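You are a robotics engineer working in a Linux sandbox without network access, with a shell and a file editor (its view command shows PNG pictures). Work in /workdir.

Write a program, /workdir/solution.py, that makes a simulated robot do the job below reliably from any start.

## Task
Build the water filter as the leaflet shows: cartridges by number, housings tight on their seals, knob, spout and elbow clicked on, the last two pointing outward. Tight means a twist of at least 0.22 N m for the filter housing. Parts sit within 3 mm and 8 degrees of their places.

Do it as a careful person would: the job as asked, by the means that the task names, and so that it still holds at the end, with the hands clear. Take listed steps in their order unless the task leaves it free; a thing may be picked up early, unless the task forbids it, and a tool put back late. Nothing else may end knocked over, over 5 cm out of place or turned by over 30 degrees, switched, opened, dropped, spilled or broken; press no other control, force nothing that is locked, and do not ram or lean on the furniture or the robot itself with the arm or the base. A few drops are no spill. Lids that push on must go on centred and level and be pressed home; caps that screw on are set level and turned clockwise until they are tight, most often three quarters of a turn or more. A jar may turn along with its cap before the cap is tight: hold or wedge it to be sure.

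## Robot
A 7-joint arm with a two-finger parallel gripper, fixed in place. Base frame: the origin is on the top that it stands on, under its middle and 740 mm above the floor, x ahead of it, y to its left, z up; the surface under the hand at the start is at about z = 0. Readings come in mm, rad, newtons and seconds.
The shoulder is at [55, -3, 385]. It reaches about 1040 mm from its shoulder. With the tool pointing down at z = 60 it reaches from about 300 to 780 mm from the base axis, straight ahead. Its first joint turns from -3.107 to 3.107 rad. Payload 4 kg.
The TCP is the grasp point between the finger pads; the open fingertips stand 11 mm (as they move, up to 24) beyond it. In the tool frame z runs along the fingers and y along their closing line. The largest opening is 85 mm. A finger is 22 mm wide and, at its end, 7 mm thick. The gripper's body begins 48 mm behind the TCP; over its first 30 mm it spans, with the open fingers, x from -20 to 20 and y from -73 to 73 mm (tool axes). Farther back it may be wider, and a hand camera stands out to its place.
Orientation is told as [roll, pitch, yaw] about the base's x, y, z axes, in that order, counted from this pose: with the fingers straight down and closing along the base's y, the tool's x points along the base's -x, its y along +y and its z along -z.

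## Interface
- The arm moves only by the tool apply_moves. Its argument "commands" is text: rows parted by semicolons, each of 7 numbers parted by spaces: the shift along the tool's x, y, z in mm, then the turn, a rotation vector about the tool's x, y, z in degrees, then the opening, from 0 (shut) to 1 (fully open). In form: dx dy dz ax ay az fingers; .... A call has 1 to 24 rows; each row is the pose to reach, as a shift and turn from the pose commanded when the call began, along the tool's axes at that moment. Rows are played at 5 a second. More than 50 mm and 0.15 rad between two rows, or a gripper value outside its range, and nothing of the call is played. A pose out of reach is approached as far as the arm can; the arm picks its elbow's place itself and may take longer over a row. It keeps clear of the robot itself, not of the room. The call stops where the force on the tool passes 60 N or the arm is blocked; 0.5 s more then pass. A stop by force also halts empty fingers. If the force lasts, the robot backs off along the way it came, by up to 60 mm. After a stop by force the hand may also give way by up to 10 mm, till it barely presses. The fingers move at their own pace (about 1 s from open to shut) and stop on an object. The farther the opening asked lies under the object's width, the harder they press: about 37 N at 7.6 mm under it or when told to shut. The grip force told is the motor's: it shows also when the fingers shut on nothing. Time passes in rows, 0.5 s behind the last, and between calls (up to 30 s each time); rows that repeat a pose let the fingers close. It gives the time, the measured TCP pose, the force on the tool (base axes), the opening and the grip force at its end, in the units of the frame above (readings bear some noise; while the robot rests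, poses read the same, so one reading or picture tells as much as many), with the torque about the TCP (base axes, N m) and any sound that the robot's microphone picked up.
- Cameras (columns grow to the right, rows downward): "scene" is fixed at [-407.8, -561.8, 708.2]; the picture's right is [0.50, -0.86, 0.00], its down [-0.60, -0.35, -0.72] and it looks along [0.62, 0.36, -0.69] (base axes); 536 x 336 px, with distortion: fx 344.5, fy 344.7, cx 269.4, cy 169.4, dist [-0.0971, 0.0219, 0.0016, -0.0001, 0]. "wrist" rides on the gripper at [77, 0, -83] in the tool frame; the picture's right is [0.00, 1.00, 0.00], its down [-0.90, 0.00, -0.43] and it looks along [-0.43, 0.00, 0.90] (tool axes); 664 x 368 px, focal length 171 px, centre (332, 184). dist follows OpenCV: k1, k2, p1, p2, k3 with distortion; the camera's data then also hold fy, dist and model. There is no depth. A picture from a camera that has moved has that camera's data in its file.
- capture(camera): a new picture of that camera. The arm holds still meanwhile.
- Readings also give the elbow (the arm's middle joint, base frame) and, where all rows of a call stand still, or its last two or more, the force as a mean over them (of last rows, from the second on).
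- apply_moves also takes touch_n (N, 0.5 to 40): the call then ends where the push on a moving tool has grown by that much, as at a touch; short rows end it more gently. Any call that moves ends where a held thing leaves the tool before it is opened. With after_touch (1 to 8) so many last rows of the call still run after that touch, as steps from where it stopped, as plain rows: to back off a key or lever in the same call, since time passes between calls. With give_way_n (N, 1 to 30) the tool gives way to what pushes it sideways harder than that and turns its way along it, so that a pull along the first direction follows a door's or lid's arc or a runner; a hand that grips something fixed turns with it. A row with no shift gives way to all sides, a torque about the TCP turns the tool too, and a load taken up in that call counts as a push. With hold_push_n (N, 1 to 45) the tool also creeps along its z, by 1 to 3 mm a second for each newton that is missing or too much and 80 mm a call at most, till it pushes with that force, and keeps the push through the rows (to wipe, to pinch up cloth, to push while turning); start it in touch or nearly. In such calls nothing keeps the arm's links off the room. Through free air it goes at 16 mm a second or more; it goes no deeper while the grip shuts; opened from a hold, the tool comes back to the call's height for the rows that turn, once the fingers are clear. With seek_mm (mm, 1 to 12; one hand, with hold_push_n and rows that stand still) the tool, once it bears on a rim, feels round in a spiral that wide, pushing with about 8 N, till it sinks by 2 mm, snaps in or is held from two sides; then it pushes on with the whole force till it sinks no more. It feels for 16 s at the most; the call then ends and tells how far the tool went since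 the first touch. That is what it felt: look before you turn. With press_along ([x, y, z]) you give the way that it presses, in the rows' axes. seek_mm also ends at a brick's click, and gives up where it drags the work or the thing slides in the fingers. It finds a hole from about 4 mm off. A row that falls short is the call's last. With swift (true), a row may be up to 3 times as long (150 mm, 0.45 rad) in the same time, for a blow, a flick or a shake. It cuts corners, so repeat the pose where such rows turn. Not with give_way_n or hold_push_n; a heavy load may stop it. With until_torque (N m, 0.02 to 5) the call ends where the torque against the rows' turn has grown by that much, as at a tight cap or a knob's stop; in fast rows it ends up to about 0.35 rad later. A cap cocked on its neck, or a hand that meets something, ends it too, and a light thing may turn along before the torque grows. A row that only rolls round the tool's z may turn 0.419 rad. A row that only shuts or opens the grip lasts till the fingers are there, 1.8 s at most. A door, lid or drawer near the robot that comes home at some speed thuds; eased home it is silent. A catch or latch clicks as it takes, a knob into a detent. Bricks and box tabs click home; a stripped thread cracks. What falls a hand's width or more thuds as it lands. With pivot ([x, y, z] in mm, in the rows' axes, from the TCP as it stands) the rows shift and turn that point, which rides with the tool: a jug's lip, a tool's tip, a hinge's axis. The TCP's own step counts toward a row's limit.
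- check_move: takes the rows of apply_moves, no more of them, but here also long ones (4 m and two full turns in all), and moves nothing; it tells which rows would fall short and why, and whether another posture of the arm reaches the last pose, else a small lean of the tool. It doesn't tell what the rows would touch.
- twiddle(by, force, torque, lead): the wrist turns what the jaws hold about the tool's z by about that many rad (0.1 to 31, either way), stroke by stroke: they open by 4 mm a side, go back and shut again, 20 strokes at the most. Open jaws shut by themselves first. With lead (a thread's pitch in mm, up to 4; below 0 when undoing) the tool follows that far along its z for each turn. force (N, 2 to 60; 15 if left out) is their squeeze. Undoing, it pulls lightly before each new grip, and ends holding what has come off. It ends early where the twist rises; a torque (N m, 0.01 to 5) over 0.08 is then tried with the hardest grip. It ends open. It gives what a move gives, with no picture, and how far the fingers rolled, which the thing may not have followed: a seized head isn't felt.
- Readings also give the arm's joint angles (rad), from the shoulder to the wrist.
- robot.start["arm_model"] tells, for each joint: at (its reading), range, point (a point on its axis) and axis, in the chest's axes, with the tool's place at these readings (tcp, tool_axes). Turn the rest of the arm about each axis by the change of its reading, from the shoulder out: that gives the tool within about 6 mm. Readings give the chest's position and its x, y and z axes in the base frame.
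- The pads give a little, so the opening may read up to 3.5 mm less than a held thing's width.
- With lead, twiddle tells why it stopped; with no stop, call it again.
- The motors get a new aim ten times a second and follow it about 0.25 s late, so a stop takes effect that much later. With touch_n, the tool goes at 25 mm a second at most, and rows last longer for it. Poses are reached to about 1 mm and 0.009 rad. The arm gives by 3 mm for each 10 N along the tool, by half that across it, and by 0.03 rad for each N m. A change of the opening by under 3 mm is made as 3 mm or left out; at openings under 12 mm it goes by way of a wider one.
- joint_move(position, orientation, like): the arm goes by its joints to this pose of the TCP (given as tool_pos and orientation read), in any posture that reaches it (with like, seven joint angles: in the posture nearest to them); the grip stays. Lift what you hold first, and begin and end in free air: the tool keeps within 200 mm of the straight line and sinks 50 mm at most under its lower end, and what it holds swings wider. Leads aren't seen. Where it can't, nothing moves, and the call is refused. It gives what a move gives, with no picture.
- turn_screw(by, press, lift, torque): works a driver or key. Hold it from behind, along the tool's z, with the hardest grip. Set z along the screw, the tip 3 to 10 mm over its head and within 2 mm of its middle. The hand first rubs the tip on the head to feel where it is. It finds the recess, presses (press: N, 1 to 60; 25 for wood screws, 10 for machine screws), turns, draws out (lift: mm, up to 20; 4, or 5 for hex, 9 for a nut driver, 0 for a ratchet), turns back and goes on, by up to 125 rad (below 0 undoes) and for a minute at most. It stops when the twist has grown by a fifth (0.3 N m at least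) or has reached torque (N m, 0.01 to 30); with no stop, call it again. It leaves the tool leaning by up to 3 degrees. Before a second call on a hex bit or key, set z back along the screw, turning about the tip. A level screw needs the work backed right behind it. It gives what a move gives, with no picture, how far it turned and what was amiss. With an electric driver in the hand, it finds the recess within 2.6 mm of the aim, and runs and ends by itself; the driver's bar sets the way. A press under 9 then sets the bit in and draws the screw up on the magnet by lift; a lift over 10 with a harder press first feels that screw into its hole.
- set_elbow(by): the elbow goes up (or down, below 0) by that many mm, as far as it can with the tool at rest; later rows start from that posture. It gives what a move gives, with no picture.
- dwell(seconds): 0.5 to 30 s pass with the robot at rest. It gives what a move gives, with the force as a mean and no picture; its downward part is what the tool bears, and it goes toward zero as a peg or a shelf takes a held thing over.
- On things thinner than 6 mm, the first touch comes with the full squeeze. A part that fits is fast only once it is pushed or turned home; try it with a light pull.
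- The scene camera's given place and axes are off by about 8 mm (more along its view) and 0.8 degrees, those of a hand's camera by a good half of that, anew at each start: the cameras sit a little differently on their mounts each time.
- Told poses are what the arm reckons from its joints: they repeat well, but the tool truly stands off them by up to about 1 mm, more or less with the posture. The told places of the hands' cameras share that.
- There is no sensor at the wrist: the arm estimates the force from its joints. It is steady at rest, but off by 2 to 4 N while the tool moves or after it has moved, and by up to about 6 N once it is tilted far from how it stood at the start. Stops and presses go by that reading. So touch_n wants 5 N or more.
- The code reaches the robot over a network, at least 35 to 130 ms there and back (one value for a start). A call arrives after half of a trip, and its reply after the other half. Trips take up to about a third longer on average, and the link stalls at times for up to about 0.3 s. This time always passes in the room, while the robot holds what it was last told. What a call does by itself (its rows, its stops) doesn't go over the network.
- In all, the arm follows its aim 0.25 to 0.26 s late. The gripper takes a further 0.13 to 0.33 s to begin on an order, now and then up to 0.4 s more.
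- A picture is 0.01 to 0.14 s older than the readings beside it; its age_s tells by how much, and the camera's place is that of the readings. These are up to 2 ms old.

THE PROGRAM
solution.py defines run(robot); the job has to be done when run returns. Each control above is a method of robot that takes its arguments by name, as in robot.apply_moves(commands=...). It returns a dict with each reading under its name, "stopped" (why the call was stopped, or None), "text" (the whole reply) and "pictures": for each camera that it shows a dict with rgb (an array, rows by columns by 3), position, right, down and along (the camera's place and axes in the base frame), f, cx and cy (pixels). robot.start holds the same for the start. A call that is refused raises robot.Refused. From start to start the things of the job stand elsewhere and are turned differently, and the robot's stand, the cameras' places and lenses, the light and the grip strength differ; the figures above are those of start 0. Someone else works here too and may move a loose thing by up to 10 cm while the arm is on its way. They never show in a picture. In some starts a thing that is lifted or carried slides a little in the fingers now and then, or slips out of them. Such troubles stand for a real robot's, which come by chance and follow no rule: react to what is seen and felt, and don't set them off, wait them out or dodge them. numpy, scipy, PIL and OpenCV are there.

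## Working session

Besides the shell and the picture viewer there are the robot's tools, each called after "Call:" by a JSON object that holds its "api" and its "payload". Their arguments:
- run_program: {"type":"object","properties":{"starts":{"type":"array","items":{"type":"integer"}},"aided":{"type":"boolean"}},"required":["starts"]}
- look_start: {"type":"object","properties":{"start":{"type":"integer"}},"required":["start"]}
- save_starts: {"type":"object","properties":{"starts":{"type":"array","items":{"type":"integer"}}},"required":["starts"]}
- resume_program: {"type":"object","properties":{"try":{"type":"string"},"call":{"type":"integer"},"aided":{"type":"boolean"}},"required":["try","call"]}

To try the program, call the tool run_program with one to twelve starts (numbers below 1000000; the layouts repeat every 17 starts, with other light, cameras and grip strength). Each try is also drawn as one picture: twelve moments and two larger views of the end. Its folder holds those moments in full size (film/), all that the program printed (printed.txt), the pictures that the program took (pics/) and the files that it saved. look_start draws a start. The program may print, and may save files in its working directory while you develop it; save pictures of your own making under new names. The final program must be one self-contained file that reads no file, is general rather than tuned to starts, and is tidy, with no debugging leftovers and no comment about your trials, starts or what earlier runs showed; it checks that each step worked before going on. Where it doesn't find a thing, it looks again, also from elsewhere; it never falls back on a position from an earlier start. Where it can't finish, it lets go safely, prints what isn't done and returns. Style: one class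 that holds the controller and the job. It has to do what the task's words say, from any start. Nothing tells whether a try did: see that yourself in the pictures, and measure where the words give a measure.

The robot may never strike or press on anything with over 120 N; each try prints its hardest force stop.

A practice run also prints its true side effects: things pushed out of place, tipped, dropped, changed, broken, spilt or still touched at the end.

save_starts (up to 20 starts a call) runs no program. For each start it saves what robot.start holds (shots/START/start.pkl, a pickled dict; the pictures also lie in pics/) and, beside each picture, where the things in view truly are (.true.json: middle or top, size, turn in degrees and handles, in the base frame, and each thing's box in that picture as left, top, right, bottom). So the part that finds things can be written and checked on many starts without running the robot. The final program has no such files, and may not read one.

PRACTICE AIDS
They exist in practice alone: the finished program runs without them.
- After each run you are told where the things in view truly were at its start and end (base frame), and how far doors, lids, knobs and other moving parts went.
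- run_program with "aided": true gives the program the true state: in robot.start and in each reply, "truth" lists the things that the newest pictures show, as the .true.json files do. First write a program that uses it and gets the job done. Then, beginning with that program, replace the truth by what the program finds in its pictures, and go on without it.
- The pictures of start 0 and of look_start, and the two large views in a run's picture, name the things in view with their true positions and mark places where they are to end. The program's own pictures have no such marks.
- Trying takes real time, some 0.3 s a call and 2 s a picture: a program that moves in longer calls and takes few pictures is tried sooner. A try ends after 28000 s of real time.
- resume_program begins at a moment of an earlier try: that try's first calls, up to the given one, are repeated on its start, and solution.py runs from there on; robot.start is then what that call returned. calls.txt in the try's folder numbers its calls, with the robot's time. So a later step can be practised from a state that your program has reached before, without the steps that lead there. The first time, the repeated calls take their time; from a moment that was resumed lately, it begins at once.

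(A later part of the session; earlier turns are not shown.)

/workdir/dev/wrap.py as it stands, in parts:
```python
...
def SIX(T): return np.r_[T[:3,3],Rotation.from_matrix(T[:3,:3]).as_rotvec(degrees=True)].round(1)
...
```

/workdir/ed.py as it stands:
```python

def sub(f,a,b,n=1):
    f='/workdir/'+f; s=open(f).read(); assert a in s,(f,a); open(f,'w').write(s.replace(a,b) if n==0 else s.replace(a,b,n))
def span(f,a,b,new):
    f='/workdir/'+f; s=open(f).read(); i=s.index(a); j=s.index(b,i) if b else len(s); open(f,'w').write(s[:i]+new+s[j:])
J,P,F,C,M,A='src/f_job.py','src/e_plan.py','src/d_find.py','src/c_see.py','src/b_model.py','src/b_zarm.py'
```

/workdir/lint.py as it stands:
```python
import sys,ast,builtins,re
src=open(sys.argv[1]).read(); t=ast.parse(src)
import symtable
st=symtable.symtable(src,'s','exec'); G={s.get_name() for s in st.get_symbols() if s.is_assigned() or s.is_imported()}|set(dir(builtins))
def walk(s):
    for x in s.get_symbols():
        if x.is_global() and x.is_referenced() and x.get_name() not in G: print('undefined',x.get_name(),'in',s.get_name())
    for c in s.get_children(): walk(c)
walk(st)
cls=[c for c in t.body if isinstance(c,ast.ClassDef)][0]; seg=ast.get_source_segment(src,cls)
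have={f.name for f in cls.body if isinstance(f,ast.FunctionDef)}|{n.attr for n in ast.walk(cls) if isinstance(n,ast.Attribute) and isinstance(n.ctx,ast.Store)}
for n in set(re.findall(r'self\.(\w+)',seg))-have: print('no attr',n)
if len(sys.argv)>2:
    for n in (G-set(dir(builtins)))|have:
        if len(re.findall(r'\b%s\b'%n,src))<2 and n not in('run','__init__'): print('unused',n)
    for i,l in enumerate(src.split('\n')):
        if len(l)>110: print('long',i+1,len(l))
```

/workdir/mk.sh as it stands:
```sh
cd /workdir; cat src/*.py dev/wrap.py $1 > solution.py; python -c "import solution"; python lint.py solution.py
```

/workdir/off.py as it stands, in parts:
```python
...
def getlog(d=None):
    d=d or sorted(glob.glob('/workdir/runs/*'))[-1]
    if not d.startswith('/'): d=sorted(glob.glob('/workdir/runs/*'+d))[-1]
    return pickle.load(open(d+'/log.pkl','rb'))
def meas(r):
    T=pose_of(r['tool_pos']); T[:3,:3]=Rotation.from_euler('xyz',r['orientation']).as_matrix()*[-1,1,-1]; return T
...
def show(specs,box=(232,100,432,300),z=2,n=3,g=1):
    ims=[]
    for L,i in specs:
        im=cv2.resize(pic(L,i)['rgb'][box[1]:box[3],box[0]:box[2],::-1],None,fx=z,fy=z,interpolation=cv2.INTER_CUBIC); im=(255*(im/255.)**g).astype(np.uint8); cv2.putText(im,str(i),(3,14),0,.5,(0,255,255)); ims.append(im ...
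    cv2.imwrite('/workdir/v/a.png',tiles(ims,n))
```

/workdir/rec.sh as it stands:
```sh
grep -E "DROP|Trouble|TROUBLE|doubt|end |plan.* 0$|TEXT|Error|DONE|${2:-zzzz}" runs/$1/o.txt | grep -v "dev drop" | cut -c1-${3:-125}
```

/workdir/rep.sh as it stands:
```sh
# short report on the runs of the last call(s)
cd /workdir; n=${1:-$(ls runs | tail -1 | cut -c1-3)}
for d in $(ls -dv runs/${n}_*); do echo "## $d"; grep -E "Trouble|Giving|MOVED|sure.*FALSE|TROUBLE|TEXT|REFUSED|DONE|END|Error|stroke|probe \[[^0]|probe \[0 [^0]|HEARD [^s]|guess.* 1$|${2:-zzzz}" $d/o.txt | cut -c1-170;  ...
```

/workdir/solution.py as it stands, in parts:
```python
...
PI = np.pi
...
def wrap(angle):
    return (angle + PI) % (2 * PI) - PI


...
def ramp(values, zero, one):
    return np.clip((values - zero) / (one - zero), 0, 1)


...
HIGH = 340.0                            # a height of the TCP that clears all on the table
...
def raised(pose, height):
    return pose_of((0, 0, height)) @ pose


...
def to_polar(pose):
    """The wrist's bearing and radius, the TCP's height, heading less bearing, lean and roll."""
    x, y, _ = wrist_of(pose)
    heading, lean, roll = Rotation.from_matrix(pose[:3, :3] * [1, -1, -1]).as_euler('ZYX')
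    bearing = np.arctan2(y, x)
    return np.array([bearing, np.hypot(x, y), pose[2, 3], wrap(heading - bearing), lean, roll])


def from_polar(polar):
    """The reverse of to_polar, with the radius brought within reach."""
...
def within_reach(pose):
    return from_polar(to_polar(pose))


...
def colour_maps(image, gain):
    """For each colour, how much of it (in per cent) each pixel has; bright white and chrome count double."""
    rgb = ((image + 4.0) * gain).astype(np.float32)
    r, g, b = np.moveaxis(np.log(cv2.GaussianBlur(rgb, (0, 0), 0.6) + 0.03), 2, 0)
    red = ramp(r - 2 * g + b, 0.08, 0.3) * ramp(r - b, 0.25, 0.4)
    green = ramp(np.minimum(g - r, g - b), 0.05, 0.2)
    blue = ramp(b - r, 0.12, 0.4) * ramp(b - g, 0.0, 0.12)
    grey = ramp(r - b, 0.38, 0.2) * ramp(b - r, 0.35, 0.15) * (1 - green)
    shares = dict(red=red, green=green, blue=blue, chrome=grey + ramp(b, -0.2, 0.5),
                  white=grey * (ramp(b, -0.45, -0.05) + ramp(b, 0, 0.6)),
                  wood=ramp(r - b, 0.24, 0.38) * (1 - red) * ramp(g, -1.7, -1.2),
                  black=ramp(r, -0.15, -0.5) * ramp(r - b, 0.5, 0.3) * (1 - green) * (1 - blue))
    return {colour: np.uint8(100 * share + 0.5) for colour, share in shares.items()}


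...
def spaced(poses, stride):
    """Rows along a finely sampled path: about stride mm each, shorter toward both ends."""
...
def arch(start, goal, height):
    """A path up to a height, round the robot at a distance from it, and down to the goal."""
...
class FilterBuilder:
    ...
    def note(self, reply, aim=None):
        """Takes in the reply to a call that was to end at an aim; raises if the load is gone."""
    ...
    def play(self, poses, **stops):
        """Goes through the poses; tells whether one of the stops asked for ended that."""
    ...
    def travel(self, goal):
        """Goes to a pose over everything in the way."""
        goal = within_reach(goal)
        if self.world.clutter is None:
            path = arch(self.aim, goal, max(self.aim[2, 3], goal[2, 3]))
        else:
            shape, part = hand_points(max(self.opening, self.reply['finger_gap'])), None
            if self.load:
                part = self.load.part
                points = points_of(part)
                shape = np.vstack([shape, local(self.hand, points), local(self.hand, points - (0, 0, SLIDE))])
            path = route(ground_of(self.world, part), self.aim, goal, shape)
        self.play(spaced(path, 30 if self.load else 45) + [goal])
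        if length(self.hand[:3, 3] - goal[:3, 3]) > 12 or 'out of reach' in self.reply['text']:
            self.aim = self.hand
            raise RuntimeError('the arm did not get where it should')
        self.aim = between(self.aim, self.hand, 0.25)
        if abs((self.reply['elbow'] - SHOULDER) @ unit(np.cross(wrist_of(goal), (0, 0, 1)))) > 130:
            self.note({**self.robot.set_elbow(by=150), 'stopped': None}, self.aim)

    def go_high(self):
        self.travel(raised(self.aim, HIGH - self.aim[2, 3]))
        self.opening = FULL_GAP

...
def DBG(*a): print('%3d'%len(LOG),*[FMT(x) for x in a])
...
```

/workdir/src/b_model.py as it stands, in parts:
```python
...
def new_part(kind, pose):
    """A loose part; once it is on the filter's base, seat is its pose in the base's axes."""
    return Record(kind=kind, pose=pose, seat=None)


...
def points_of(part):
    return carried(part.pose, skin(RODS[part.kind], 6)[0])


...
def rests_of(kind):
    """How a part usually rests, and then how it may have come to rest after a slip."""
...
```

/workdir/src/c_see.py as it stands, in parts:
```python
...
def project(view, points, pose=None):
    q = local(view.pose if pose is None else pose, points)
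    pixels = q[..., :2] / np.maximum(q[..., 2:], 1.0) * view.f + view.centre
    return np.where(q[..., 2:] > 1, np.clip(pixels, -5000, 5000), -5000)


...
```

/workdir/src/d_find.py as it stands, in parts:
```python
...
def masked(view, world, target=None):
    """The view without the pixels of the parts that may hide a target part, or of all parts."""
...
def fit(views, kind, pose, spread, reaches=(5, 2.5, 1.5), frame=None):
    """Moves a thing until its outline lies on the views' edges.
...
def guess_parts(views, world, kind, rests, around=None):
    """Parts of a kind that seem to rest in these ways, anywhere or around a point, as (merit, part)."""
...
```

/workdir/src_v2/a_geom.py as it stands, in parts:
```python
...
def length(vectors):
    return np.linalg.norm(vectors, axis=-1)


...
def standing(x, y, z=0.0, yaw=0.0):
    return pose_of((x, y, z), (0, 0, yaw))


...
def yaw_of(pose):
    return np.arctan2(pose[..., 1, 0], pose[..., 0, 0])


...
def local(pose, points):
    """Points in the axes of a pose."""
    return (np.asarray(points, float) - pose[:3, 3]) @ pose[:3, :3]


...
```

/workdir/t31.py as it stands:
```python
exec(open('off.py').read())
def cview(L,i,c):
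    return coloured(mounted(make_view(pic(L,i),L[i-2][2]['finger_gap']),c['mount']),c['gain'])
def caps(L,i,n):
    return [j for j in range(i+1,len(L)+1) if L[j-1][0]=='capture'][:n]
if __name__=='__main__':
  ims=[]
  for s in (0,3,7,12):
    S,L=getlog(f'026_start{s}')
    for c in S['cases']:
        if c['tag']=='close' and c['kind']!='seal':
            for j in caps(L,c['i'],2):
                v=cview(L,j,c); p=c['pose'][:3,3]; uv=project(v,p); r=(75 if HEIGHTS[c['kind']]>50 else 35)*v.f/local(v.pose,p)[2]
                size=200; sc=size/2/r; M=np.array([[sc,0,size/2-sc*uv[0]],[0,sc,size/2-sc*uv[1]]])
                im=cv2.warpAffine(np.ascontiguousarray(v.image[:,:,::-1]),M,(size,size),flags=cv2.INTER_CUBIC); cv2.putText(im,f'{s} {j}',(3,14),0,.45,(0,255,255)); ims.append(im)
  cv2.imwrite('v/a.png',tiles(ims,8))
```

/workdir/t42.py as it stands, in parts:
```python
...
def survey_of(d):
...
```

```bash
cd /workdir && python - <<'E'
exec(open('ed.py').read())
sub(C,"black=ramp(r, -0.15, -0.5) * ramp(r - b, 0.5, 0.3) * (1 - green) * (1 - blue))","black=ramp(r, 0.1, -0.25) * ramp(np.exp(r) - np.exp(b), 0.25, 0.13) * (1 - green) * (1 - blue))")
sub(J,'''        goal = within_reach(goal)
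        if self.world.clutter is None:''','''        goal = within_reach(goal)
        self.unwind()
        if self.world.clutter is None:''')
sub(J,'''    def go_high(self):''','''    def unwind(self):
        """Brings a shoulder or wrist that has turned over back to its plain posture, high above all."""
        joints = self.reply['joint angles']
        if abs(joints[2]) > 2 or abs(joints[4]) > 1.7 and joints[5] < 0:
            height, bearing = HIGH + 70, float(np.clip(to_polar(self.aim)[0], -1.2, 1.2))
            top = within_reach(raised(self.aim, height - self.aim[2, 3]))
            self.play(spaced(arch(self.aim, top, height), 30))
            with suppress(self.robot.Refused):
                self.note(self.robot.joint_move(position=from_polar((bearing, 460, height, 0, 0, 0))[:3, 3].tolist(),
                                                orientation=[0, 0, wrap(bearing + PI)],
                                                like=[bearing, 0.4, 0, 1.4, 0, 1.3, 0]))
            DBG('TEXT unwound', joints, self.reply['joint angles'])

    def go_high(self):''')
E
cat > final.sh <<'E'
# clean build
cd /workdir; cat src/*.py | grep -v '^\s*DBG(' > solution.py; python -c "import solution"; python lint.py solution.py $1; grep -c DBG solution.py
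E
./mk.sh; ./rec.sh 032_start2 | tail -32; ./rec.sh 032_start9 | head -14
```

```text
683 doubt knob inf 0 [145.8 -27.3 55] 0 true [423 105.4 -41] tilt 88
689 doubt knob 1.77 0.9 [-286 -90 13.8] 1.57 true [-0.6 0.9 0.2] tilt 88
691 end knob 0 2.16 
693 end knob 26 1.2 
693 plan knob 34.2 [0 0 15] [0.12 382.5 26.7 -0.87 -0.91 0] 0
736 DROP elbow
741 TROUBLE 0 [745 -301.2 113.6] [785 -230 11] tilt 90;
775 doubt spout 1.15 0.73 [354.8 -129.7 65.9] 0 true [0.2 -0 -0.9] tilt 0 yaw 1
781 doubt elbow inf 0.19 [-142.2 2.8 54.8] 1.57 true [285.2 1.4 -42.2] tilt 90 yaw -62
785 doubt elbow 1.49 0.83 [-420.6 22.9 12.8] 1.57 true [0.3 0.2 -0.2] tilt 90 yaw -2
785 plan elbow 484 [8.5 0 25] [-0.08 668.9 28.3 -1.1 -0.62 -0.04] 0
Trouble: the hand cannot get at the elbow
786 TROUBLE 1 [748 -234.2 115.6] [785 -230 11] tilt 90;
820 doubt spout 1.16 0.74 [354.7 -129.4 65.9] 0 true [0.1 0.4 -0.9] tilt 0 yaw 1
826 doubt elbow inf 0.2 [-133.8 -14.6 72] 1.57 true [297.4 -7.2 -52.5] tilt 90 yaw 52
830 doubt elbow 1.53 0.81 [-420.4 23.3 12.8] 1.57 true [0.4 0.3 -0.2] tilt 90 yaw -2
830 plan elbow 484 [8.5 0 25] [-0.08 668.3 28.3 -1.09 -0.62 -0.04] 0
Trouble: the hand cannot get at the elbow
831 TROUBLE 2 [748.1 -234.1 116.7] [785 -230 11] tilt 90;
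865 doubt spout 1.15 0.72 [354.6 -129.3 65.9] 0 true [-0 -0.1 -0.9] tilt 0 yaw 1
871 doubt elbow inf 0.15 [-142.4 7.47 54.8] 1.57 true [285 5.8 -42.2] tilt 90 yaw -65
875 doubt elbow 1.51 0.76 [-420.5 23.1 12.8] 1.57 true [0.3 0.4 -0.2] tilt 90 yaw -2
875 plan elbow 484 [8.5 0 25] [-0.08 668.7 28.3 -1.09 -0.62 -0.04] 0
Trouble: the hand cannot get at the elbow
876 TROUBLE 3 [748.8 -234.5 116.2] [785 -230 11] tilt 90;
910 doubt spout 0.8 0.72 [354.9 -129.4 65.9] 0 true [0.3 0.2 -0.9] tilt 0 yaw 1
916 doubt elbow inf 0.2 [-142.1 2.95 54.8] 1.57 true [285.2 1.6 -42.2] tilt 90 yaw -62
920 doubt elbow 1.55 0.8 [-420.5 23.1 12.8] 1.57 true [0.3 0.3 -0.2] tilt 90 yaw -2
920 plan elbow 484 [8.5 0 25] [-0.08 668.6 28.3 -1.09 -0.62 -0.04] 0
Trouble: the hand cannot get at the elbow
921 TROUBLE 4 [747.8 -234.4 115.6] [785 -230 11] tilt 90;
926 DONE sed 0 car 0 min 1 hou 1 hou 1 hou 1 kno 1 elb 280/t90/y7 spo 261/y15
187 DROP carbon
192 TROUBLE 0 [572.5 248.6 163.5] [508 294 17] tilt 90;
224 doubt elbow 1.08 0.77 [-243.9 -40.6 18.1] 1.74 true [-13 31.2 8.3] tilt 0 yaw -40
228 doubt carbon inf 0.23 [0.5 7.01 92] 0 true [115 234.2 -75] tilt 90
232 doubt carbon 0.78 0.38 [-302.4 -16.5 17] 1.57 true [-42 -25.9 0] tilt 90
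Trouble: no carbon was found
233 TROUBLE 1 [537.4 327.5 180.2] [508 294 17] tilt 90;
265 doubt carbon inf 0.25 [0.67 7.1 92] 0 true [115.1 234.5 -75] tilt 90
269 doubt carbon 1.28 0.88 [-256.1 -35.8 17] 1.57 true [0.8 0.7 0] tilt 90
272 end carbon 0 0.45 
274 end carbon 100 1.47 
274 plan carbon 794 [0 0 32] [0.59 649.8 29.7 0.06 0.31 0] 0
Trouble: the hand cannot get at the carbon
275 TROUBLE 2 [636.3 372.3 77.2] [508 294 17] tilt 90;
```

Call:
{"api": "run_program", "payload": {"starts": [201,202,203,204,205,206,207,208], "aided": true}}

```text
start 201: the program ran to its end; ended at 998 s after 440 calls; force stops 0; side effects: none; picture: runs/034_start201/film.png
truly, at the start (base frame, mm): water filter base middle [329.0, -285.0, 34.0], turned -180.0 degrees; housing seal middle [394.0, -402.0, 19.0], turned -178.0 degrees; sediment cartridge middle [579.0, -236.0, 50.0], turned 141.0 degrees; housing seal middle [304.0, -405.0, 19.0], turned -178.0 degrees; carbon cartridge middle [425.0, -151.0, 50.0], turned 46.0 degrees; housing seal middle [214.0, -409.0, 19.0], turned -178.0 degrees; mineral cartridge middle [570.0, -393.0, 50.0], turned 8.0 degrees; filter housing middle [190.0, -144.0, 58.0], turned 157.0 degrees; filter housing middle [66.0, -182.0, 58.0], turned -142.0 degrees; filter housing middle [79.0, -422.0, 58.0], turned -46.0 degrees; gooseneck spout middle [-36.0, -165.0, 65.0], turned -151.0 degrees; inlet elbow middle [586.0, -326.0, 18.0], turned 87.0 degrees; flow knob middle [726.0, -198.0, 13.0], turned 21.0 degrees
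truly, at the end (base frame, mm): water filter base middle [329.0, -283.0, 34.0], turned 180.0 degrees; sediment cartridge middle [414.0, -291.0, 92.0], turned 121.0 degrees; carbon cartridge middle [329.0, -291.0, 92.0], turned 22.0 degrees; mineral cartridge middle [244.0, -291.0, 92.0], turned 7.0 degrees; filter housing middle [329.0, -291.0, 104.0], turned 164.0 degrees; filter housing middle [244.0, -291.0, 104.0], turned -86.0 degrees; filter housing middle [414.0, -292.0, 104.0], turned -35.0 degrees; gooseneck spout middle [163.0, -309.0, 107.0], turned 180.0 degrees; inlet elbow middle [483.0, -292.0, 60.0], turned 179.0 degrees; flow knob middle [183.0, -256.0, 55.0], turned 161.0 degrees; seal rest middle [301.0, -409.0, 8.0], turned -178.0 degrees; leaflet middle [388.0, -576.0, 133.0], turned -178.0 degrees

start 202: the program ran to its end; ended at 884 s after 379 calls; force stops 0; side effects: none; picture: runs/034_start202/film.png
truly, at the start (base frame, mm): water filter base middle [417.0, 30.0, 34.0], turned -136.0 degrees; housing seal middle [584.0, 48.0, 19.0], turned -130.0 degrees; sediment cartridge middle [538.0, 266.0, 50.0], turned 143.0 degrees; housing seal middle [527.0, -21.0, 19.0], turned -130.0 degrees; carbon cartridge middle [490.0, 307.0, 50.0], turned -46.0 degrees; housing seal middle [469.0, -90.0, 19.0], turned -130.0 degrees; mineral cartridge middle [761.0, 120.0, 50.0], turned -95.0 degrees; filter housing middle [198.0, -94.0, 58.0], turned -77.0 degrees; filter housing middle [253.0, -184.0, 58.0], turned -144.0 degrees; filter housing middle [338.0, -223.0, 58.0], turned -34.0 degrees; gooseneck spout middle [127.0, -185.0, 65.0], turned -172.0 degrees; inlet elbow middle [681.0, 409.0, 18.0], turned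 -130.0 degrees; flow knob middle [690.0, 228.0, 13.0], turned 76.0 degrees; leaflet middle [631.0, -178.0, 133.0], turned -137.0 degrees; seal rest middle [527.0, -21.0, 8.0], turned -130.0 degrees
truly, at the end (base frame, mm): water filter base middle [410.0, 29.0, 34.0], turned -138.0 degrees; sediment cartridge middle [478.0, 81.0, 92.0], turned -178.0 degrees; carbon cartridge middle [416.0, 23.0, 92.0], turned -77.0 degrees; mineral cartridge middle [353.0, -34.0, 92.0], turned -107.0 degrees; filter housing middle [353.0, -34.0, 104.0], turned -30.0 degrees; filter housing middle [416.0, 23.0, 104.0], turned -100.0 degrees; filter housing middle [479.0, 80.0, 104.0], turned -16.0 degrees; gooseneck spout middle [306.0, -102.0, 107.0], turned -136.0 degrees; inlet elbow middle [529.0, 127.0, 60.0], turned -137.0 degrees; flow knob middle [284.0, -49.0, 55.0], turned 35.0 degrees; seal rest middle [527.0, -21.0, 8.0], turned -130.0 degrees; leaflet middle [631.0, -178.0, 133.0], turned -137.0 degrees

start 203: the program ran to its end; ended at 938 s after 388 calls; force stops 0; side effects: none; picture: runs/034_start203/film.png
truly, at the start (base frame, mm): water filter base middle [165.0, -219.0, 34.0], turned -133.0 degrees; housing seal middle [309.0, -251.0, 19.0], turned -132.0 degrees; sediment cartridge middle [285.0, -3.0, 50.0], turned -143.0 degrees; housing seal middle [248.0, -317.0, 19.0], turned -132.0 degrees; carbon cartridge middle [363.0, -31.0, 50.0], turned 28.0 degrees; housing seal middle [188.0, -384.0, 19.0], turned -132.0 degrees; mineral cartridge middle [386.0, -176.0, 50.0], turned -48.0 degrees; filter housing middle [-1.0, -188.0, 58.0], turned 180.0 degrees; filter housing middle [-73.0, -325.0, 58.0], turned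 -130.0 degrees; filter housing middle [69.0, -562.0, 58.0], turned -135.0 degrees; gooseneck spout middle [-189.0, -337.0, 65.0], turned 144.0 degrees; inlet elbow middle [401.0, 50.0, 18.0], turned -83.0 degrees; flow knob middle [514.0, -78.0, 13.0], turned -16.0 degrees; leaflet middle [394.0, -402.0, 133.0], turned -132.0 degrees; seal rest middle [248.0, -317.0, 8.0], turned -132.0 degrees
truly, at the end (base frame, mm): water filter base middle [164.0, -218.0, 34.0], turned -133.0 degrees; housing seal middle [111.0, -286.0, 44.0], turned -111.0 degrees; sediment cartridge middle [228.0, -161.0, 92.0], turned 177.0 degrees; housing seal middle [227.0, -162.0, 45.0], turned -43.0 degrees; carbon cartridge middle [170.0, -223.0, 92.0], turned -63.0 degrees; housing seal middle [169.0, -224.0, 44.0], turned -63.0 degrees; mineral cartridge middle [112.0, -285.0, 92.0], turned -139.0 degrees; filter housing middle [112.0, -285.0, 104.0], turned -179.0 degrees; filter housing middle [228.0, -161.0, 104.0], turned -74.0 degrees; filter housing middle [170.0, -223.0, 104.0], turned -157.0 degrees; gooseneck spout middle [70.0, -356.0, 107.0], turned -133.0 degrees; inlet elbow middle [275.0, -111.0, 60.0], turned -135.0 degrees; flow knob middle [45.0, -306.0, 55.0], turned -160.0 degrees; seal rest middle [248.0, -318.0, 8.0], turned -132.0 degrees; leaflet middle [394.0, -402.0, 133.0], turned -132.0 degrees

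start 204: the program ran to its end; ended at 1502 s after 650 calls; force stops 0; side effects: none; picture: runs/034_start204/film.png
truly, at the start (base frame, mm): water filter base middle [110.0, -240.0, 34.0], turned -130.0 degrees; housing seal middle [247.0, -303.0, 19.0], turned -142.0 degrees; sediment cartridge middle [339.0, -265.0, 50.0], turned -129.0 degrees; housing seal middle [176.0, -358.0, 19.0], turned -142.0 degrees; carbon cartridge middle [256.0, -44.0, 50.0], turned 142.0 degrees; housing seal middle [105.0, -413.0, 19.0], turned -142.0 degrees; mineral cartridge middle [369.0, -216.0, 50.0], turned 47.0 degrees; filter housing middle [-155.0, -346.0, 58.0], turned -48.0 degrees; filter housing middle [-21.0, -470.0, 58.0], turned -131.0 degrees; filter housing middle [52.0, -528.0, 58.0], turned -102.0 degrees; gooseneck spout middle [-95.0, -432.0, 65.0], turned 36.0 degrees; inlet elbow middle [399.0, -18.0, 18.0], turned 4.0 degrees; flow knob middle [305.0, -192.0, 13.0], turned -85.0 degrees; leaflet middle [280.0, -525.0, 133.0], turned -134.0 degrees; seal rest middle [176.0, -358.0, 8.0], turned -142.0 degrees
truly, at the end (base frame, mm): water filter base middle [107.0, -237.0, 34.0], turned -130.0 degrees; sediment cartridge middle [167.0, -177.0, 92.0], turned -79.0 degrees; carbon cartridge middle [112.0, -242.0, 92.0], turned 73.0 degrees; mineral cartridge middle [59.0, -307.0, 92.0], turned -12.0 degrees; filter housing middle [167.0, -177.0, 104.0], turned -4.0 degrees; filter housing middle [113.0, -242.0, 104.0], turned -177.0 degrees; filter housing middle [59.0, -308.0, 104.0], turned -134.0 degrees; gooseneck spout middle [21.0, -381.0, 107.0], turned -130.0 degrees; inlet elbow middle [211.0, -124.0, 60.0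], turned -131.0 degrees; flow knob middle [-7.0, -333.0, 55.0], turned 156.0 degrees; seal rest middle [178.0, -360.0, 8.0], turned -142.0 degrees; leaflet middle [280.0, -525.0, 133.0], turned -134.0 degrees

start 205: the program ran to its end; ended at 853 s after 355 calls; force stops 0; side effects: none; picture: runs/034_start205/film.png
truly, at the start (base frame, mm): water filter base middle [436.0, -77.0, 34.0], turned -49.0 degrees; housing seal middle [473.0, 58.0, 19.0], turned -46.0 degrees; sediment cartridge middle [328.0, 183.0, 50.0], turned -75.0 degrees; housing seal middle [535.0, -7.0, 19.0], turned -46.0 degrees; carbon cartridge middle [238.0, 28.0, 50.0], turned 37.0 degrees; housing seal middle [598.0, -72.0, 19.0], turned -46.0 degrees; mineral cartridge middle [402.0, 153.0, 50.0], turned 132.0 degrees; filter housing middle [441.0, -307.0, 58.0], turned -142.0 degrees; filter housing middle [653.0, -259.0, 58.0], turned -44.0 degrees; filter housing middle [742.0, -153.0, 58.0], turned -17.0 degrees; gooseneck spout middle [529.0, -436.0, 65.0], turned -152.0 degrees; inlet elbow middle [154.0, 224.0, 18.0], turned 155.0 degrees; flow knob middle [371.0, 231.0, 13.0], turned -34.0 degrees; seal rest middle [535.0, -7.0, 8.0], turned -46.0 degrees; leaflet middle [667.0, 147.0, 133.0], turned -45.0 degrees
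truly, at the end (base frame, mm): water filter base middle [433.0, -78.0, 34.0], turned -48.0 degrees; sediment cartridge middle [382.0, -10.0, 92.0], turned -84.0 degrees; carbon cartridge middle [439.0, -73.0, 92.0], turned 7.0 degrees; mineral cartridge middle [496.0, -135.0, 92.0], turned 92.0 degrees; filter housing middle [382.0, -9.0, 104.0], turned -115.0 degrees; filter housing middle [496.0, -136.0, 104.0], turned -42.0 degrees; filter housing middle [439.0, -73.0, 104.0], turned -56.0 degrees; gooseneck spout middle [563.0, -183.0, 107.0], turned -48.0 degrees; inlet elbow middle [336.0, 42.0, 60.0], turned -52.0 degrees; flow knob middle [511.0, -204.0, 55.0], turned -152.0 degrees; seal rest middle [536.0, -5.0, 8.0], turned -46.0 degrees; leaflet middle [667.0, 147.0, 133.0], turned -45.0 degrees

start 206: the program ran to its end; ended at 1235 s after 549 calls; force stops 0; side effects: none; picture: runs/034_start206/film.png
truly, at the start (base frame, mm): water filter base middle [357.0, -251.0, 34.0], turned -174.0 degrees; housing seal middle [478.0, -395.0, 19.0], turned 174.0 degrees; sediment cartridge middle [608.0, -287.0, 50.0], turned -55.0 degrees; housing seal middle [388.0, -386.0, 19.0], turned 174.0 degrees; carbon cartridge middle [602.0, -105.0, 50.0], turned -133.0 degrees; housing seal middle [299.0, -377.0, 19.0], turned 174.0 degrees; mineral cartridge middle [608.0, -353.0, 50.0], turned -113.0 degrees; filter housing middle [212.0, -91.0, 58.0], turned 58.0 degrees; filter housing middle [37.0, -246.0, 58.0], turned 149.0 degrees; filter housing middle [43.0, -366.0, 58.0], turned 178.0 degrees; gooseneck spout middle [-28.0, -163.0, 65.0], turned -159.0 degrees; inlet elbow middle [754.0, -281.0, 18.0], turned 88.0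 degrees; flow knob middle [716.0, -192.0, 13.0], turned -95.0 degrees; leaflet middle [322.0, -549.0, 133.0], turned -179.0 degrees; seal rest middle [388.0, -386.0, 8.0], turned 174.0 degrees
truly, at the end (base frame, mm): water filter base middle [357.0, -250.0, 34.0], turned -174.0 degrees; sediment cartridge middle [442.0, -249.0, 92.0], turned -16.0 degrees; carbon cartridge middle [357.0, -258.0, 92.0], turned -153.0 degrees; mineral cartridge middle [273.0, -267.0, 92.0], turned -114.0 degrees; filter housing middle [273.0, -267.0, 104.0], turned 80.0 degrees; filter housing middle [357.0, -258.0, 104.0], turned -134.0 degrees; filter housing middle [442.0, -250.0, 104.0], turned -154.0 degrees; gooseneck spout middle [195.0, -293.0, 107.0], turned -174.0 degrees; inlet elbow middle [510.0, -242.0, 60.0], turned -174.0 degrees; flow knob middle [209.0, -238.0, 55.0], turned 86.0 degrees; seal rest middle [398.0, -379.0, 8.0], turned 174.0 degrees; leaflet middle [322.0, -549.0, 133.0], turned -179.0 degrees

start 207: the program ran to its end; ended at 834 s after 352 calls; force stops 0; side effects: none; picture: runs/034_start207/film.png
truly, at the start (base frame, mm): water filter base middle [495.0, -75.0, 34.0], turned -47.0 degrees; housing seal middle [490.0, 79.0, 19.0], turned -44.0 degrees; sediment cartridge middle [363.0, 173.0, 50.0], turned 138.0 degrees; housing seal middle [555.0, 17.0, 19.0], turned -44.0 degrees; carbon cartridge middle [237.0, -69.0, 50.0], turned 146.0 degrees; housing seal middle [620.0, -45.0, 19.0], turned -44.0 degrees; mineral cartridge middle [353.0, 252.0, 50.0], turned 160.0 degrees; filter housing middle [509.0, -351.0, 58.0], turned 58.0 degrees; filter housing middle [691.0, -280.0, 58.0], turned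 -84.0 degrees; filter housing middle [753.0, -210.0, 58.0], turned -135.0 degrees; gooseneck spout middle [597.0, -457.0, 65.0], turned 74.0 degrees; inlet elbow middle [246.0, 45.0, 18.0], turned -53.0 degrees; flow knob middle [270.0, 178.0, 13.0], turned -46.0 degrees
truly, at the end (base frame, mm): water filter base middle [494.0, -75.0, 34.0], turned -47.0 degrees; sediment cartridge middle [442.0, -8.0, 92.0], turned 79.0 degrees; carbon cartridge middle [500.0, -70.0, 92.0], turned 156.0 degrees; mineral cartridge middle [558.0, -132.0, 92.0], turned 100.0 degrees; filter housing middle [442.0, -8.0, 104.0], turned 86.0 degrees; filter housing middle [500.0, -70.0, 104.0], turned -125.0 degrees; filter housing middle [558.0, -132.0, 104.0], turned -156.0 degrees; gooseneck spout middle [627.0, -178.0, 107.0], turned -46.0 degrees; inlet elbow middle [395.0, 42.0, 60.0], turned -47.0 degrees; flow knob middle [575.0, -200.0, 55.0], turned -166.0 degrees; seal rest middle [554.0, 18.0, 8.0], turned -44.0 degrees; leaflet middle [682.0, 110.0, 133.0], turned -49.0 degrees

start 208: the program ran to its end; ended at 141 s after 69 calls; force stops 0; side effects: none; picture: runs/034_start208/film.png
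truly, at the start (base frame, mm): water filter base middle [413.0, -97.0, 34.0], turned -39.0 degrees; housing seal middle [464.0, 77.0, 19.0], turned -51.0 degrees; sediment cartridge middle [370.0, 115.0, 50.0], turned 109.0 degrees; housing seal middle [520.0, 7.0, 19.0], turned -51.0 degrees; carbon cartridge middle [243.0, 50.0, 50.0], turned 76.0 degrees; housing seal middle [576.0, -64.0, 19.0], turned -51.0 degrees; mineral cartridge middle [297.0, 226.0, 50.0], turned 97.0 degrees; filter housing middle [583.0, -263.0, 58.0], turned -31.0 degrees; filter housing middle [667.0, -202.0, 58.0], turned -45.0 degrees; filter housing middle [754.0, -79.0, 58.0], turned 163.0 degrees; gooseneck spout middle [489.0, -393.0, 65.0], turned 39.0 degrees; inlet elbow middle [232.0, 134.0, 18.0], turned 32.0 degrees; flow knob middle [213.0, 269.0, 13.0], turned 36.0 degrees; seal rest middle [520.0, 7.0, 8.0], turned -51.0 degrees
truly, at the end (base frame, mm): water filter base middle [413.0, -97.0, 34.0], turned -39.0 degrees; housing seal middle [464.0, 77.0, 19.0], turned -51.0 degrees; sediment cartridge middle [370.0, 115.0, 50.0], turned 109.0 degrees; housing seal middle [520.0, 7.0, 19.0], turned -51.0 degrees; carbon cartridge middle [243.0, 50.0, 50.0], turned 76.0 degrees; housing seal middle [576.0, -64.0, 19.0], turned -51.0 degrees; mineral cartridge middle [297.0, 226.0, 50.0], turned 97.0 degrees; filter housing middle [583.0, -263.0, 58.0], turned -31.0 degrees; filter housing middle [667.0, -202.0, 58.0], turned -45.0 degrees; filter housing middle [754.0, -79.0, 58.0], turned 163.0 degrees; gooseneck spout middle [489.0, -393.0, 65.0], turned 39.0 degrees; inlet elbow middle [232.0, 134.0, 18.0], turned 32.0 degrees; flow knob middle [213.0, 269.0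, 13.0], turned 36.0 degrees; seal rest middle [520.0, 7.0, 8.0], turned -51.0 degrees
```

```bash
cd /workdir && ./rep.sh
```

```text
## runs/034_start201
 82 TEXT apply_moves stopped in row 2: the held thing left the tool; the commanded pose is now the measured one
197 TEXT apply_moves stopped in row 5: the held thing left the tool; the commanded pose is now the measured one
Trouble: the carbon slipped out of the fingers
198 TROUBLE 0 [409.4 -184.5 200.6] [425 -151 50] tilt 0;
440 DONE sed 0 car 0 min 0 hou 1 hou 0 hou 0 kno 0 elb 1/y-1 spo 1/y0
END calls 440 cpu 55 time 998.4
## runs/034_start202
292 MOVED water filter base [417 30 34] [411 29 34] tilt 0
334 MOVED inlet elbow [681 409 18] [545 312 18] tilt 0
379 DONE sed 1 car 1 min 1 hou 1 hou 1 hou 1 kno 1 elb 1/y1 spo 2/y2
END calls 379 cpu 41 time 884.3
## runs/034_start203
202 stroke 1.58 0 [-0.24 0.22 0.13] [1.2 0 0.9]
206 stroke 1.57 0 [-0.06 0.19 0] [0.4 -0.9 0.8]
210 stroke 1.57 0 [-0.08 0.2 0.13] [0.4 -0.3 -0.1]
214 stroke 1.57 0 [-0.27 0.33 0.02] [2 0.3 0.9]
218 stroke 1.57 0 [0.15 0.36 0] [1.5 -2.5 0.1]
222 stroke 1.57 0 [0.01 -0.67 0.04] [-5.3 -0.8 -0.5]
226 stroke 1.58 0 [-0.13 -0.48 0.01] [-2.7 -0.2 -3.2]
230 stroke 1.57 0 [0.14 1.21 -0.05] [-3.1 -1.1 5.9]
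234 TEXT apply_moves stopped in row 4: the torque grew by the amount asked; the commanded pose is now the measured one
234 stroke 0.13 1 [1.13 -0.11 -0.26] [0.2 -2.5 1.4]
238 TEXT apply_moves stopped in row 2: the torque grew by the amount asked; the commanded pose is now the measured one
238 stroke 0.03 1 [-1.04 0.29 -0.06] [0.1 1.2 0.1]
388 DONE sed 0 car 0 min 1 hou 1 hou 1 hou 1 kno 1 elb 0/y-2 spo 1/y0
END calls 388 cpu 41 time 937.9
## runs/034_start204
148 TEXT unwound [1.3 0.27 2.61 2.27 -0.16 1.11 0.35] [-1 0.37 0.03 1.39 -0.01 1.39 0.01]
262 stroke 1.57 0 [-0.13 0.23 0.01] [2.4 1.4 0.2]
266 stroke 1.57 0 [0.15 0.19 -0.14] [1.9 0.1 -0.3]
270 stroke 1.58 0 [-0.09 0.36 -0.04] [-1.3 1 0.9]
274 stroke 1.57 0 [0.11 0.51 -0.03] [2.5 1 1.1]
278 stroke 1.57 0 [-0.17 0.35 -0.23] [-1.8 2.3 0.5]
282 stroke 1.58 0 [0.05 -0.28 -0.12] [-5.2 -0.4 2.2]
286 stroke 1.57 0 [0.03 0.66 -0.09] [-2.7 -0.2 3.1]
290 stroke 1.57 0 [0.08 -0.36 -0.06] [-4 0.6 1.6]
294 TEXT apply_moves stopped in row 3: the torque grew by the amount asked; the commanded pose is now the measured one
294 stroke 0.1 1 [0.85 -0.19 -0.25] [-0.1 -0.6 1.2]
298 TEXT apply_moves stopped in row 2: the torque grew by the amount asked; the commanded pose is now the measured one
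298 stroke 0.03 1 [-1.23 0.48 -0.14] [2.5 4.6 0]
413 MOVED inlet elbow [399 -18 18] [407 -8 18] tilt 0
Trouble: the elbow does not sit as it should
432 TROUBLE 0 [213 -119.6 339.6] [215 -127 61] tilt 0;
Trouble: no elbow was found
544 TROUBLE 1 [315.3 -341 135] [215 -127 61] tilt 0;
623 probe [0 4.5] 77.8
629 probe [1.5 0] 78
632 probe [-1.5 0] 78
635 probe [0 1.5] 77.8
638 probe [0 -1.5] 77.9
641 probe [3 0] 65.7
650 DONE sed 1 car 1 min 1 hou 1 hou 1 hou 1 kno 2 elb 1/y-1 spo 1/y0
END calls 650 cpu 96 time 1501.7
## runs/034_start205
313 probe [0 4.5] 55.7
319 probe [1.5 0] 43.1
355 DONE sed 1 car 0 min 1 hou 1 hou 1 hou 1 kno 1 elb 0/y-4 spo 1/y0
END calls 355 cpu 40 time 852.6
## runs/034_start206
 59 TEXT unwound [0.3 0.25 2.53 2.52 -0.19 0.84 -0.6] [-1.18 0.37 0.04 1.38 -0.01 1.39 0.01]
108 MOVED housing seal [299 -377 19] [308 -370 19] tilt 0
108 MOVED seal rest [388 -386 8] [397 -380 8] tilt 0
353 probe [0 4.5] 67.8
359 probe [1.5 0] 68.1
362 probe [-1.5 0] 67.6
365 probe [0 1.5] 67.6
368 probe [0 -1.5] 67.7
371 probe [3 0] 67.7
374 probe [-3 0] 65.8
377 probe [4.5 0] 66.9
380 probe [-4.5 0] 64.9
383 probe [1.5 1.5] 66.7
386 probe [-1.5 1.5] 66
389 probe [1.5 -1.5] 68.2
392 probe [-1.5 -1.5] 67.8
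Trouble: the elbow did not go onto its seat
394 TROUBLE 0 [527.2 -243.2 123.2] [511 -241 103] tilt 19;
402 MOVED inlet elbow [513 -240 98] [610 -230 18] tilt 0
476 HEARD thud
476 TEXT apply_moves stopped in row 17: the held thing left the tool; the commanded pose is now the measured one
Trouble: the spout slipped out of the fingers
477 MOVED gooseneck spout [-28 -163 65] [107 -336 56] tilt 30
477 TROUBLE 0 [198 -323 227.6] [107 -336 56] tilt 30;
483 MOVED gooseneck spout [107 -336 56] [92 -390 12] tilt 93
529 MOVED gooseneck spout [107 -336 56] [538 -128 65] tilt 0
549 DONE sed 0 car 1 min 0 hou 1 hou 1 hou 1 kno 0 elb 1/y0 spo 1/y0
END calls 549 cpu 83 time 1234.6
## runs/034_start207
352 DONE sed 1 car 0 min 0 hou 1 hou 1 hou 1 kno 1 elb 1/y0 spo 1/y1
END calls 352 cpu 40 time 833.5
## runs/034_start208
 61 TEXT apply_moves ["out of reach, approached as far as the arm can: row 16 (row 16: the arm would meet the robot's body; short b
Giving up: the arm did not get where it should. Not fitted: seal, seal, seal, sediment, carbon, mineral, housing, housing, housing, knob, elbow, spout
 69 DONE sed 159 car 229 min 417 hou 326 hou 243 hou 161 kno 565 elb 150/y71 spo 227/y78
END calls 69 cpu 16 time 140.5
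```

```bash
cd /workdir && for s in 208 206; do echo "## $s"; awk '$1<75' runs/034_start$s/o.txt | grep -E "sure (sed|spo|elb|car|kno)|doubt|TEXT" | cut -c1-130; done; echo; ./rec.sh 034_start204 "pointing|top |load (elb|spo)|locate (elb|spo)" | grep -v "torque grew"
```

```text
## 208
 54 sure carbon 1.6 REAL
 54 sure sediment 1.49 REAL
 54 sure knob 1.64 REAL
 54 sure elbow 1.49 REAL
 59 doubt spout 1.11 0 [242.6 -199.8 65.9] 0 true [0.2 0.9 -0.9] tilt 0 yaw 2
 61 TEXT apply_moves ["out of reach, approached as far as the arm can: row 16 (row 16: the arm would meet the robot's body; short 
## 206
 53 sure carbon 1.44 REAL
 53 sure sediment 1.22 REAL
 53 sure knob 1.62 REAL
 53 sure elbow 1.33 REAL
 59 TEXT unwound [0.3 0.25 2.53 2.52 -0.19 0.84 -0.6] [-1.18 0.37 0.04 1.38 -0.01 1.39 0.01]
 61 doubt spout 0.84 0.73 [354 -132.9 65.9] 0 true [-1.1 -1.2 -0.9] tilt 0 yaw 1

 58 doubt sediment 1.19 0.78 [-129.3 191.8 50] 0 true [-1.2 0.4 0] tilt 0
148 TEXT unwound [1.3 0.27 2.61 2.27 -0.16 1.11 0.35] [-1 0.37 0.03 1.39 -0.01 1.39 0.01]
307 top -0.61
341 top -0.7
375 top -0.5
395 top 0.5
397 plan elbow 15.1 [0 0 20] [-0.05 349 28.1 0.38 0 0] 0
400 locate elbow 0.69 true [-1.2 -0.4 0] tilt 0 yaw -1 
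402 locate elbow 0.59 true [-1.1 -0.3 0] tilt 0 yaw -1 
413 locate elbow 0.78 true [0.4 1.2 0] tilt 0 yaw -1 
415 locate elbow 0.74 true [0.4 1.2 0] tilt 0 yaw -0 
421 load elbow true [0.2 1.1 0.4] tilt 0 yaw -1
431 pointing -8.46 0.32 true [-0.3 0.8 1] tilt 0 yaw -1
Trouble: the elbow does not sit as it should
432 TROUBLE 0 [213 -119.6 339.6] [215 -127 61] tilt 0;
465 doubt elbow inf 0.29 [-146.3 5.72 60] 0 true [0.8 -1.1 1] tilt 0 yaw 7
469 doubt elbow 1.14 0.24 [-482.1 288.3 12.8] 1.57 true [-431.5 -61.3 49.8] tilt 0 yaw 96
473 doubt elbow 0.98 0.28 [-504.5 11.7 30] 1.57 true [-230 -264 39.5] tilt 0 yaw -62
477 doubt elbow 0.87 0.24 [-504.1 10.9 30] 1.57 true [-229.1 -264.3 39.5] tilt 0 yaw -66
481 doubt elbow 0.75 0.2 [-488.3 303.7 30] 1.57 true [-441.6 -62.2 39.5] tilt 0 yaw 121
485 doubt elbow 0.72 0.21 [-488.5 303.8 30] 1.57 true [-441.8 -62.3 39.5] tilt 0 yaw 122
491 doubt elbow 0.69 0.24 [205.8 213.9 54.8] 1.57 true [71.3 413.3 7.8] tilt 0 yaw 93
497 doubt elbow 0.68 0.2 [-491.4 305.8 30] 1.57 true [-445.2 -63.1 39.5] tilt 0 yaw 95
503 doubt elbow 0.65 0.13 [258.2 216.2 54.8] 1.57 true [116 454.2 7.8] tilt 0 yaw -170
507 doubt elbow 0.65 0.13 [244.4 212 60] 0 true [112.1 437.5 1] tilt 0 yaw -143
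511 doubt elbow 0.62 0.29 [-73.8 247.7 60] 0 true [-123.1 221.9 1] tilt 0 yaw -168
515 doubt elbow 0.6 0.17 [262.3 216.3 54.8] 1.57 true [106.9 445.5 7.8] tilt 0 yaw -3
519 doubt elbow 0.57 0.12 [190.7 217 54.8] 1.57 true [69.5 405.1 7.8] tilt 0 yaw 171
523 doubt elbow 0.57 0.22 [178 214.2 54.8] 1.57 true [53.4 392.7 7.8] tilt 0 yaw 96
529 doubt elbow 0.56 0.19 [-500.3 7.66 12.8] 1.57 true [-216.6 -259.9 49.8] tilt 0 yaw -156
535 doubt elbow 0.52 0.07 [248.4 210.9 72] 1.57 true [107.2 438 -2.5] tilt 0 yaw -166
539 doubt elbow 0.52 0.08 [58.3 211.9 60] 0 true [-11.1 300.2 1] tilt 0 yaw -178
543 doubt elbow 0.52 0.24 [-74.7 248.8 60] 0 true [-124.4 221.7 1] tilt 0 yaw -166
Trouble: no elbow was found
544 TROUBLE 1 [315.3 -341 135] [215 -127 61] tilt 0;
578 doubt elbow inf 0.34 [-146 6.51 60] 0 true [0.6 -0.6 1] tilt 0 yaw 5
581 locate elbow 0.31 true [0.7 -1.7 1] tilt 0 yaw 8 
583 locate elbow 0.3 true [1.3 -5.3 1] tilt 0 yaw 19 
589 load elbow true [0.5 0.1 -0.2] tilt 9 yaw -2
599 pointing -13.7 0.2 true [-1.4 0.4 1] tilt 0 yaw -1
603 top 0.56
607 locate spout 0.93 true [-0 1.7 -0.9] tilt 0 yaw 2 
609 locate spout 0.81 true [-0.6 1.7 -0.9] tilt 0 yaw 1 
617 load spout true [-5.9 -1 -23] tilt 0 yaw 0
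650 DONE sed 1 car 1 min 1 hou 1 hou 1 hou 1 kno 2 elb 1/y-1 spo 1/y0
```

```bash
cd /workdir && cat > t45.py <<'E'
exec(open('off.py').read()); import re
n=0
for f in sorted(glob.glob('runs/0[2-9]*/o.txt')):
    L=None; last=None
    for l in open(f):
        m=re.match(r'\s*(\d+) load (\w+) true \[(.*)\] tilt (\d+)(.*)',l)
        if not m: continue
        n+=1; d=np.array(m[3].split(),float)
        if length(d)>3.2 or int(m[4])>4 and m[2]!='seal':
            L=L or getlog(f.split('/')[1])[1]; i=int(m[1]); H=meas(L[i-2][2])
            t=(standing(0,0,0,yaw_of(H))[:3,:3]@d)@H[:3,:3]
            print(f[5:-6],i,m[2],'level',d,'tool',t.round(1),'lean %.0f'%np.degrees(to_polar(H)[4]),'tilt',m[4],m[5],'gap',L[i-2][2]['finger_gap'])
print(n)
E
python t45.py; python - <<'E'
exec(open('/workdir/t31.py').read().split("if __name__")[0])
S,L=getlog('034_start208'); show([(L,i) for i in caps(L,54,2)],(0,0,664,368),1,2)
E
```

```text
022_start14 312 elbow level [1.  0.5 0.9] tool [ 1.  -0.5 -0.9] lean -0 tilt 5  yaw 0 gap 16.7
024_start15 179 seal level [-5.8 -0.7 -9.5] tool [-5.8  0.7  9.5] lean 0 tilt 162  gap 4.1
025_start107 155 carbon level [-4.4 -0.2 -5.3] tool [-2.5  0.2  6.4] lean 18 tilt 2  gap 34.7
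025_start108 254 housing level [-0.2 -0.4 -4.5] tool [-0.2  0.4  4.5] lean 0 tilt 0  gap 55.3
025_start108 257 housing level [-0.4 -0.3 -4.7] tool [-0.4  0.3  4.7] lean 0 tilt 0  gap 55.3
025_start15 155 carbon level [-0.9  0.  -7.1] tool [-0.9  0.   7.1] lean 0 tilt 0  gap 34.3
025_start15 253 housing level [ 0.1 -0.3 -9.3] tool [2.9 0.3 8.8] lean 18 tilt 1  gap 55.3
025_start15 256 housing level [ 0.6 -0.2 -8.7] tool [3.2 0.2 8.1] lean 18 tilt 1  gap 55.3
032_start2 78 seal level [ 1.  -0.3 -3.9] tool [1.  0.3 3.9] lean 0 tilt 7  gap 6.4
032_start2 439 housing level [-9.6  0.3 -5. ] tool [-9.6 -0.3  5. ] lean 0 tilt 11  gap 55.2
032_start2 503 housing level [  4.7   0.4 -12.8] tool [ 4.7 -0.4 12.8] lean 0 tilt 6  gap 55.2
032_start2 598 housing level [-2.7  2.9 -3.7] tool [-1.9 -2.9  4.2] lean 12 tilt 4  gap 56.0
032_start2 601 housing level [-2.   2.4 -3.6] tool [-1.2 -2.4  3.9] lean 12 tilt 4  gap 56.0
032_start6 296 housing level [  0.1   0.7 -10.9] tool [ 0.1 -0.7 10.9] lean 0 tilt 0  gap 55.1
032_start6 299 housing level [  0.5   0.6 -11. ] tool [ 0.5 -0.6 11. ] lean 0 tilt 0  gap 55.1
032_start6 337 knob level [ 6.9  0.3 35.4] tool [  3.1  -0.2 -35.9] lean 6 tilt 7  gap 26.4
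034_start203 173 mineral level [ 0.2 -0.5 -3.4] tool [0.2 0.5 3.4] lean 0 tilt 0  gap 34.6
034_start204 589 elbow level [ 0.5  0.1 -0.2] tool [ 0.5 -0.1  0.2] lean 6 tilt 9  yaw -2 gap 16.7
034_start204 617 spout level [ -5.9  -1.  -23. ] tool [-5.9  1.1 23. ] lean -0 tilt 0  yaw 0 gap 8.4
034_start206 347 elbow level [ 2.5  2.1 -5.9] tool [ 3.1 -0.9  5.9] lean 6 tilt 22  yaw -7 gap 16.6
431
```

View /workdir/v/a.png

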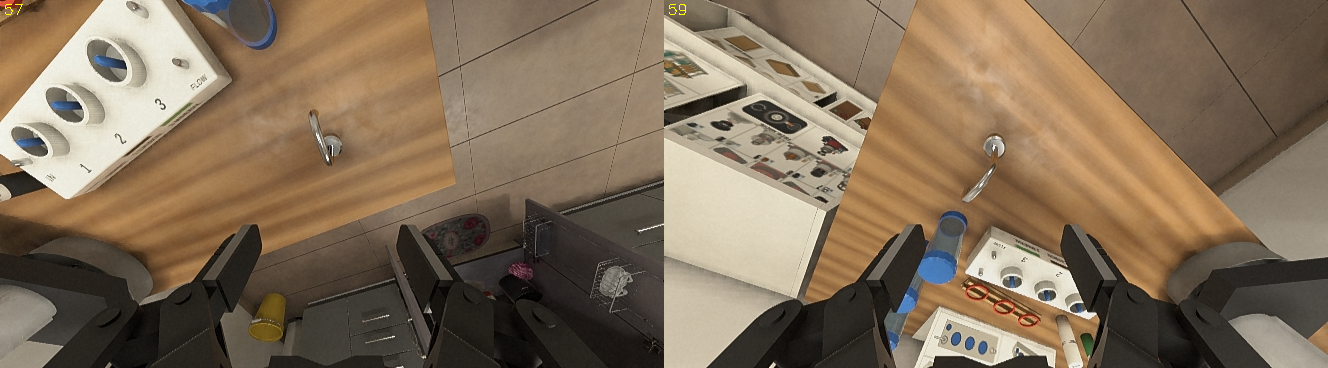

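```bash
cd /workdir && cat > lib.py <<'E'
exec(open('/workdir/t42.py').read().split("def job")[0])
E
python - <<'E'
exec(open('lib.py').read())
d='034_start208'; S,L=getlog(d); c=S['cases'][0]
views,w,T=survey_of(d); w.parts=[new_part(k,p) for k,p in T if k!='spout']; g=new_part('spout',c['pose'])
for i in caps(L,54,2):
    v=cview(L,i,c); print(v.clear.mean(),masked(v,w,g).clear.mean(),fit([v],'spout',g.pose,(6,6,0,0,0,.3))[1])
    for p in w.parts:
        z=local(v.pose,points_of(p))[:,2]
        if z.min()<5: print(p.kind,local(v.pose,p.pose[:3,3]),z.min())
print([(round(m,2),q.pose[:2,3].round()) for m,q in guess_parts(views,w,'spout',rests_of('spout')[:1])])
E
```

```text
0.2917266893661603 0.2917266893661603 0.0
0.2917266893661603 0.2917266893661603 0.0
[(np.float64(1.11), array([ 473., -406.])), (np.float64(0.83), array([216., 265.])), (np.float64(0.57), array([-152.,  113.])), (np.float64(0.53), array([233., 465.]))]
```

```bash
cd /workdir && python - <<'E'
exec(open('ed.py').read())
sub(C,'''    pixels = q[..., :2] / np.maximum(q[..., 2:], 1.0) * view.f + view.centre
    return np.where(q[..., 2:] > 1, np.clip(pixels, -5000, 5000), -5000)
''','''    depth = np.maximum(q[..., 2], 0.03 * length(q[..., :2]) + 0.01)
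    return q[..., :2] / depth[..., None] * view.f + view.centre
''')
exec(open('lib.py').read())
d='034_start208'; S,L=getlog(d); c=S['cases'][0]; print(SIX(c['mount']))
for i in caps(L,54,2):
    v=cview(L,i,c); print(v.clear.mean(),fit([v],'spout',c['pose'],(6,6,0,0,0,.3))[1])
ims=[]
for d,i in (('034_start204',617),('034_start206',347),('034_start204',421),('032_start2',439),('025_start107',155),('032_start6',337)):
    ims.append((getlog(d)[1],i))
show(ims,(222,60,442,290),1.8,3)
E
```

```text
[ 1.37 -1.41 11.39  0.55  0.16 -0.05]
0.8174927972760607 0.6964285714285714
0.8174927972760607 0.8
```

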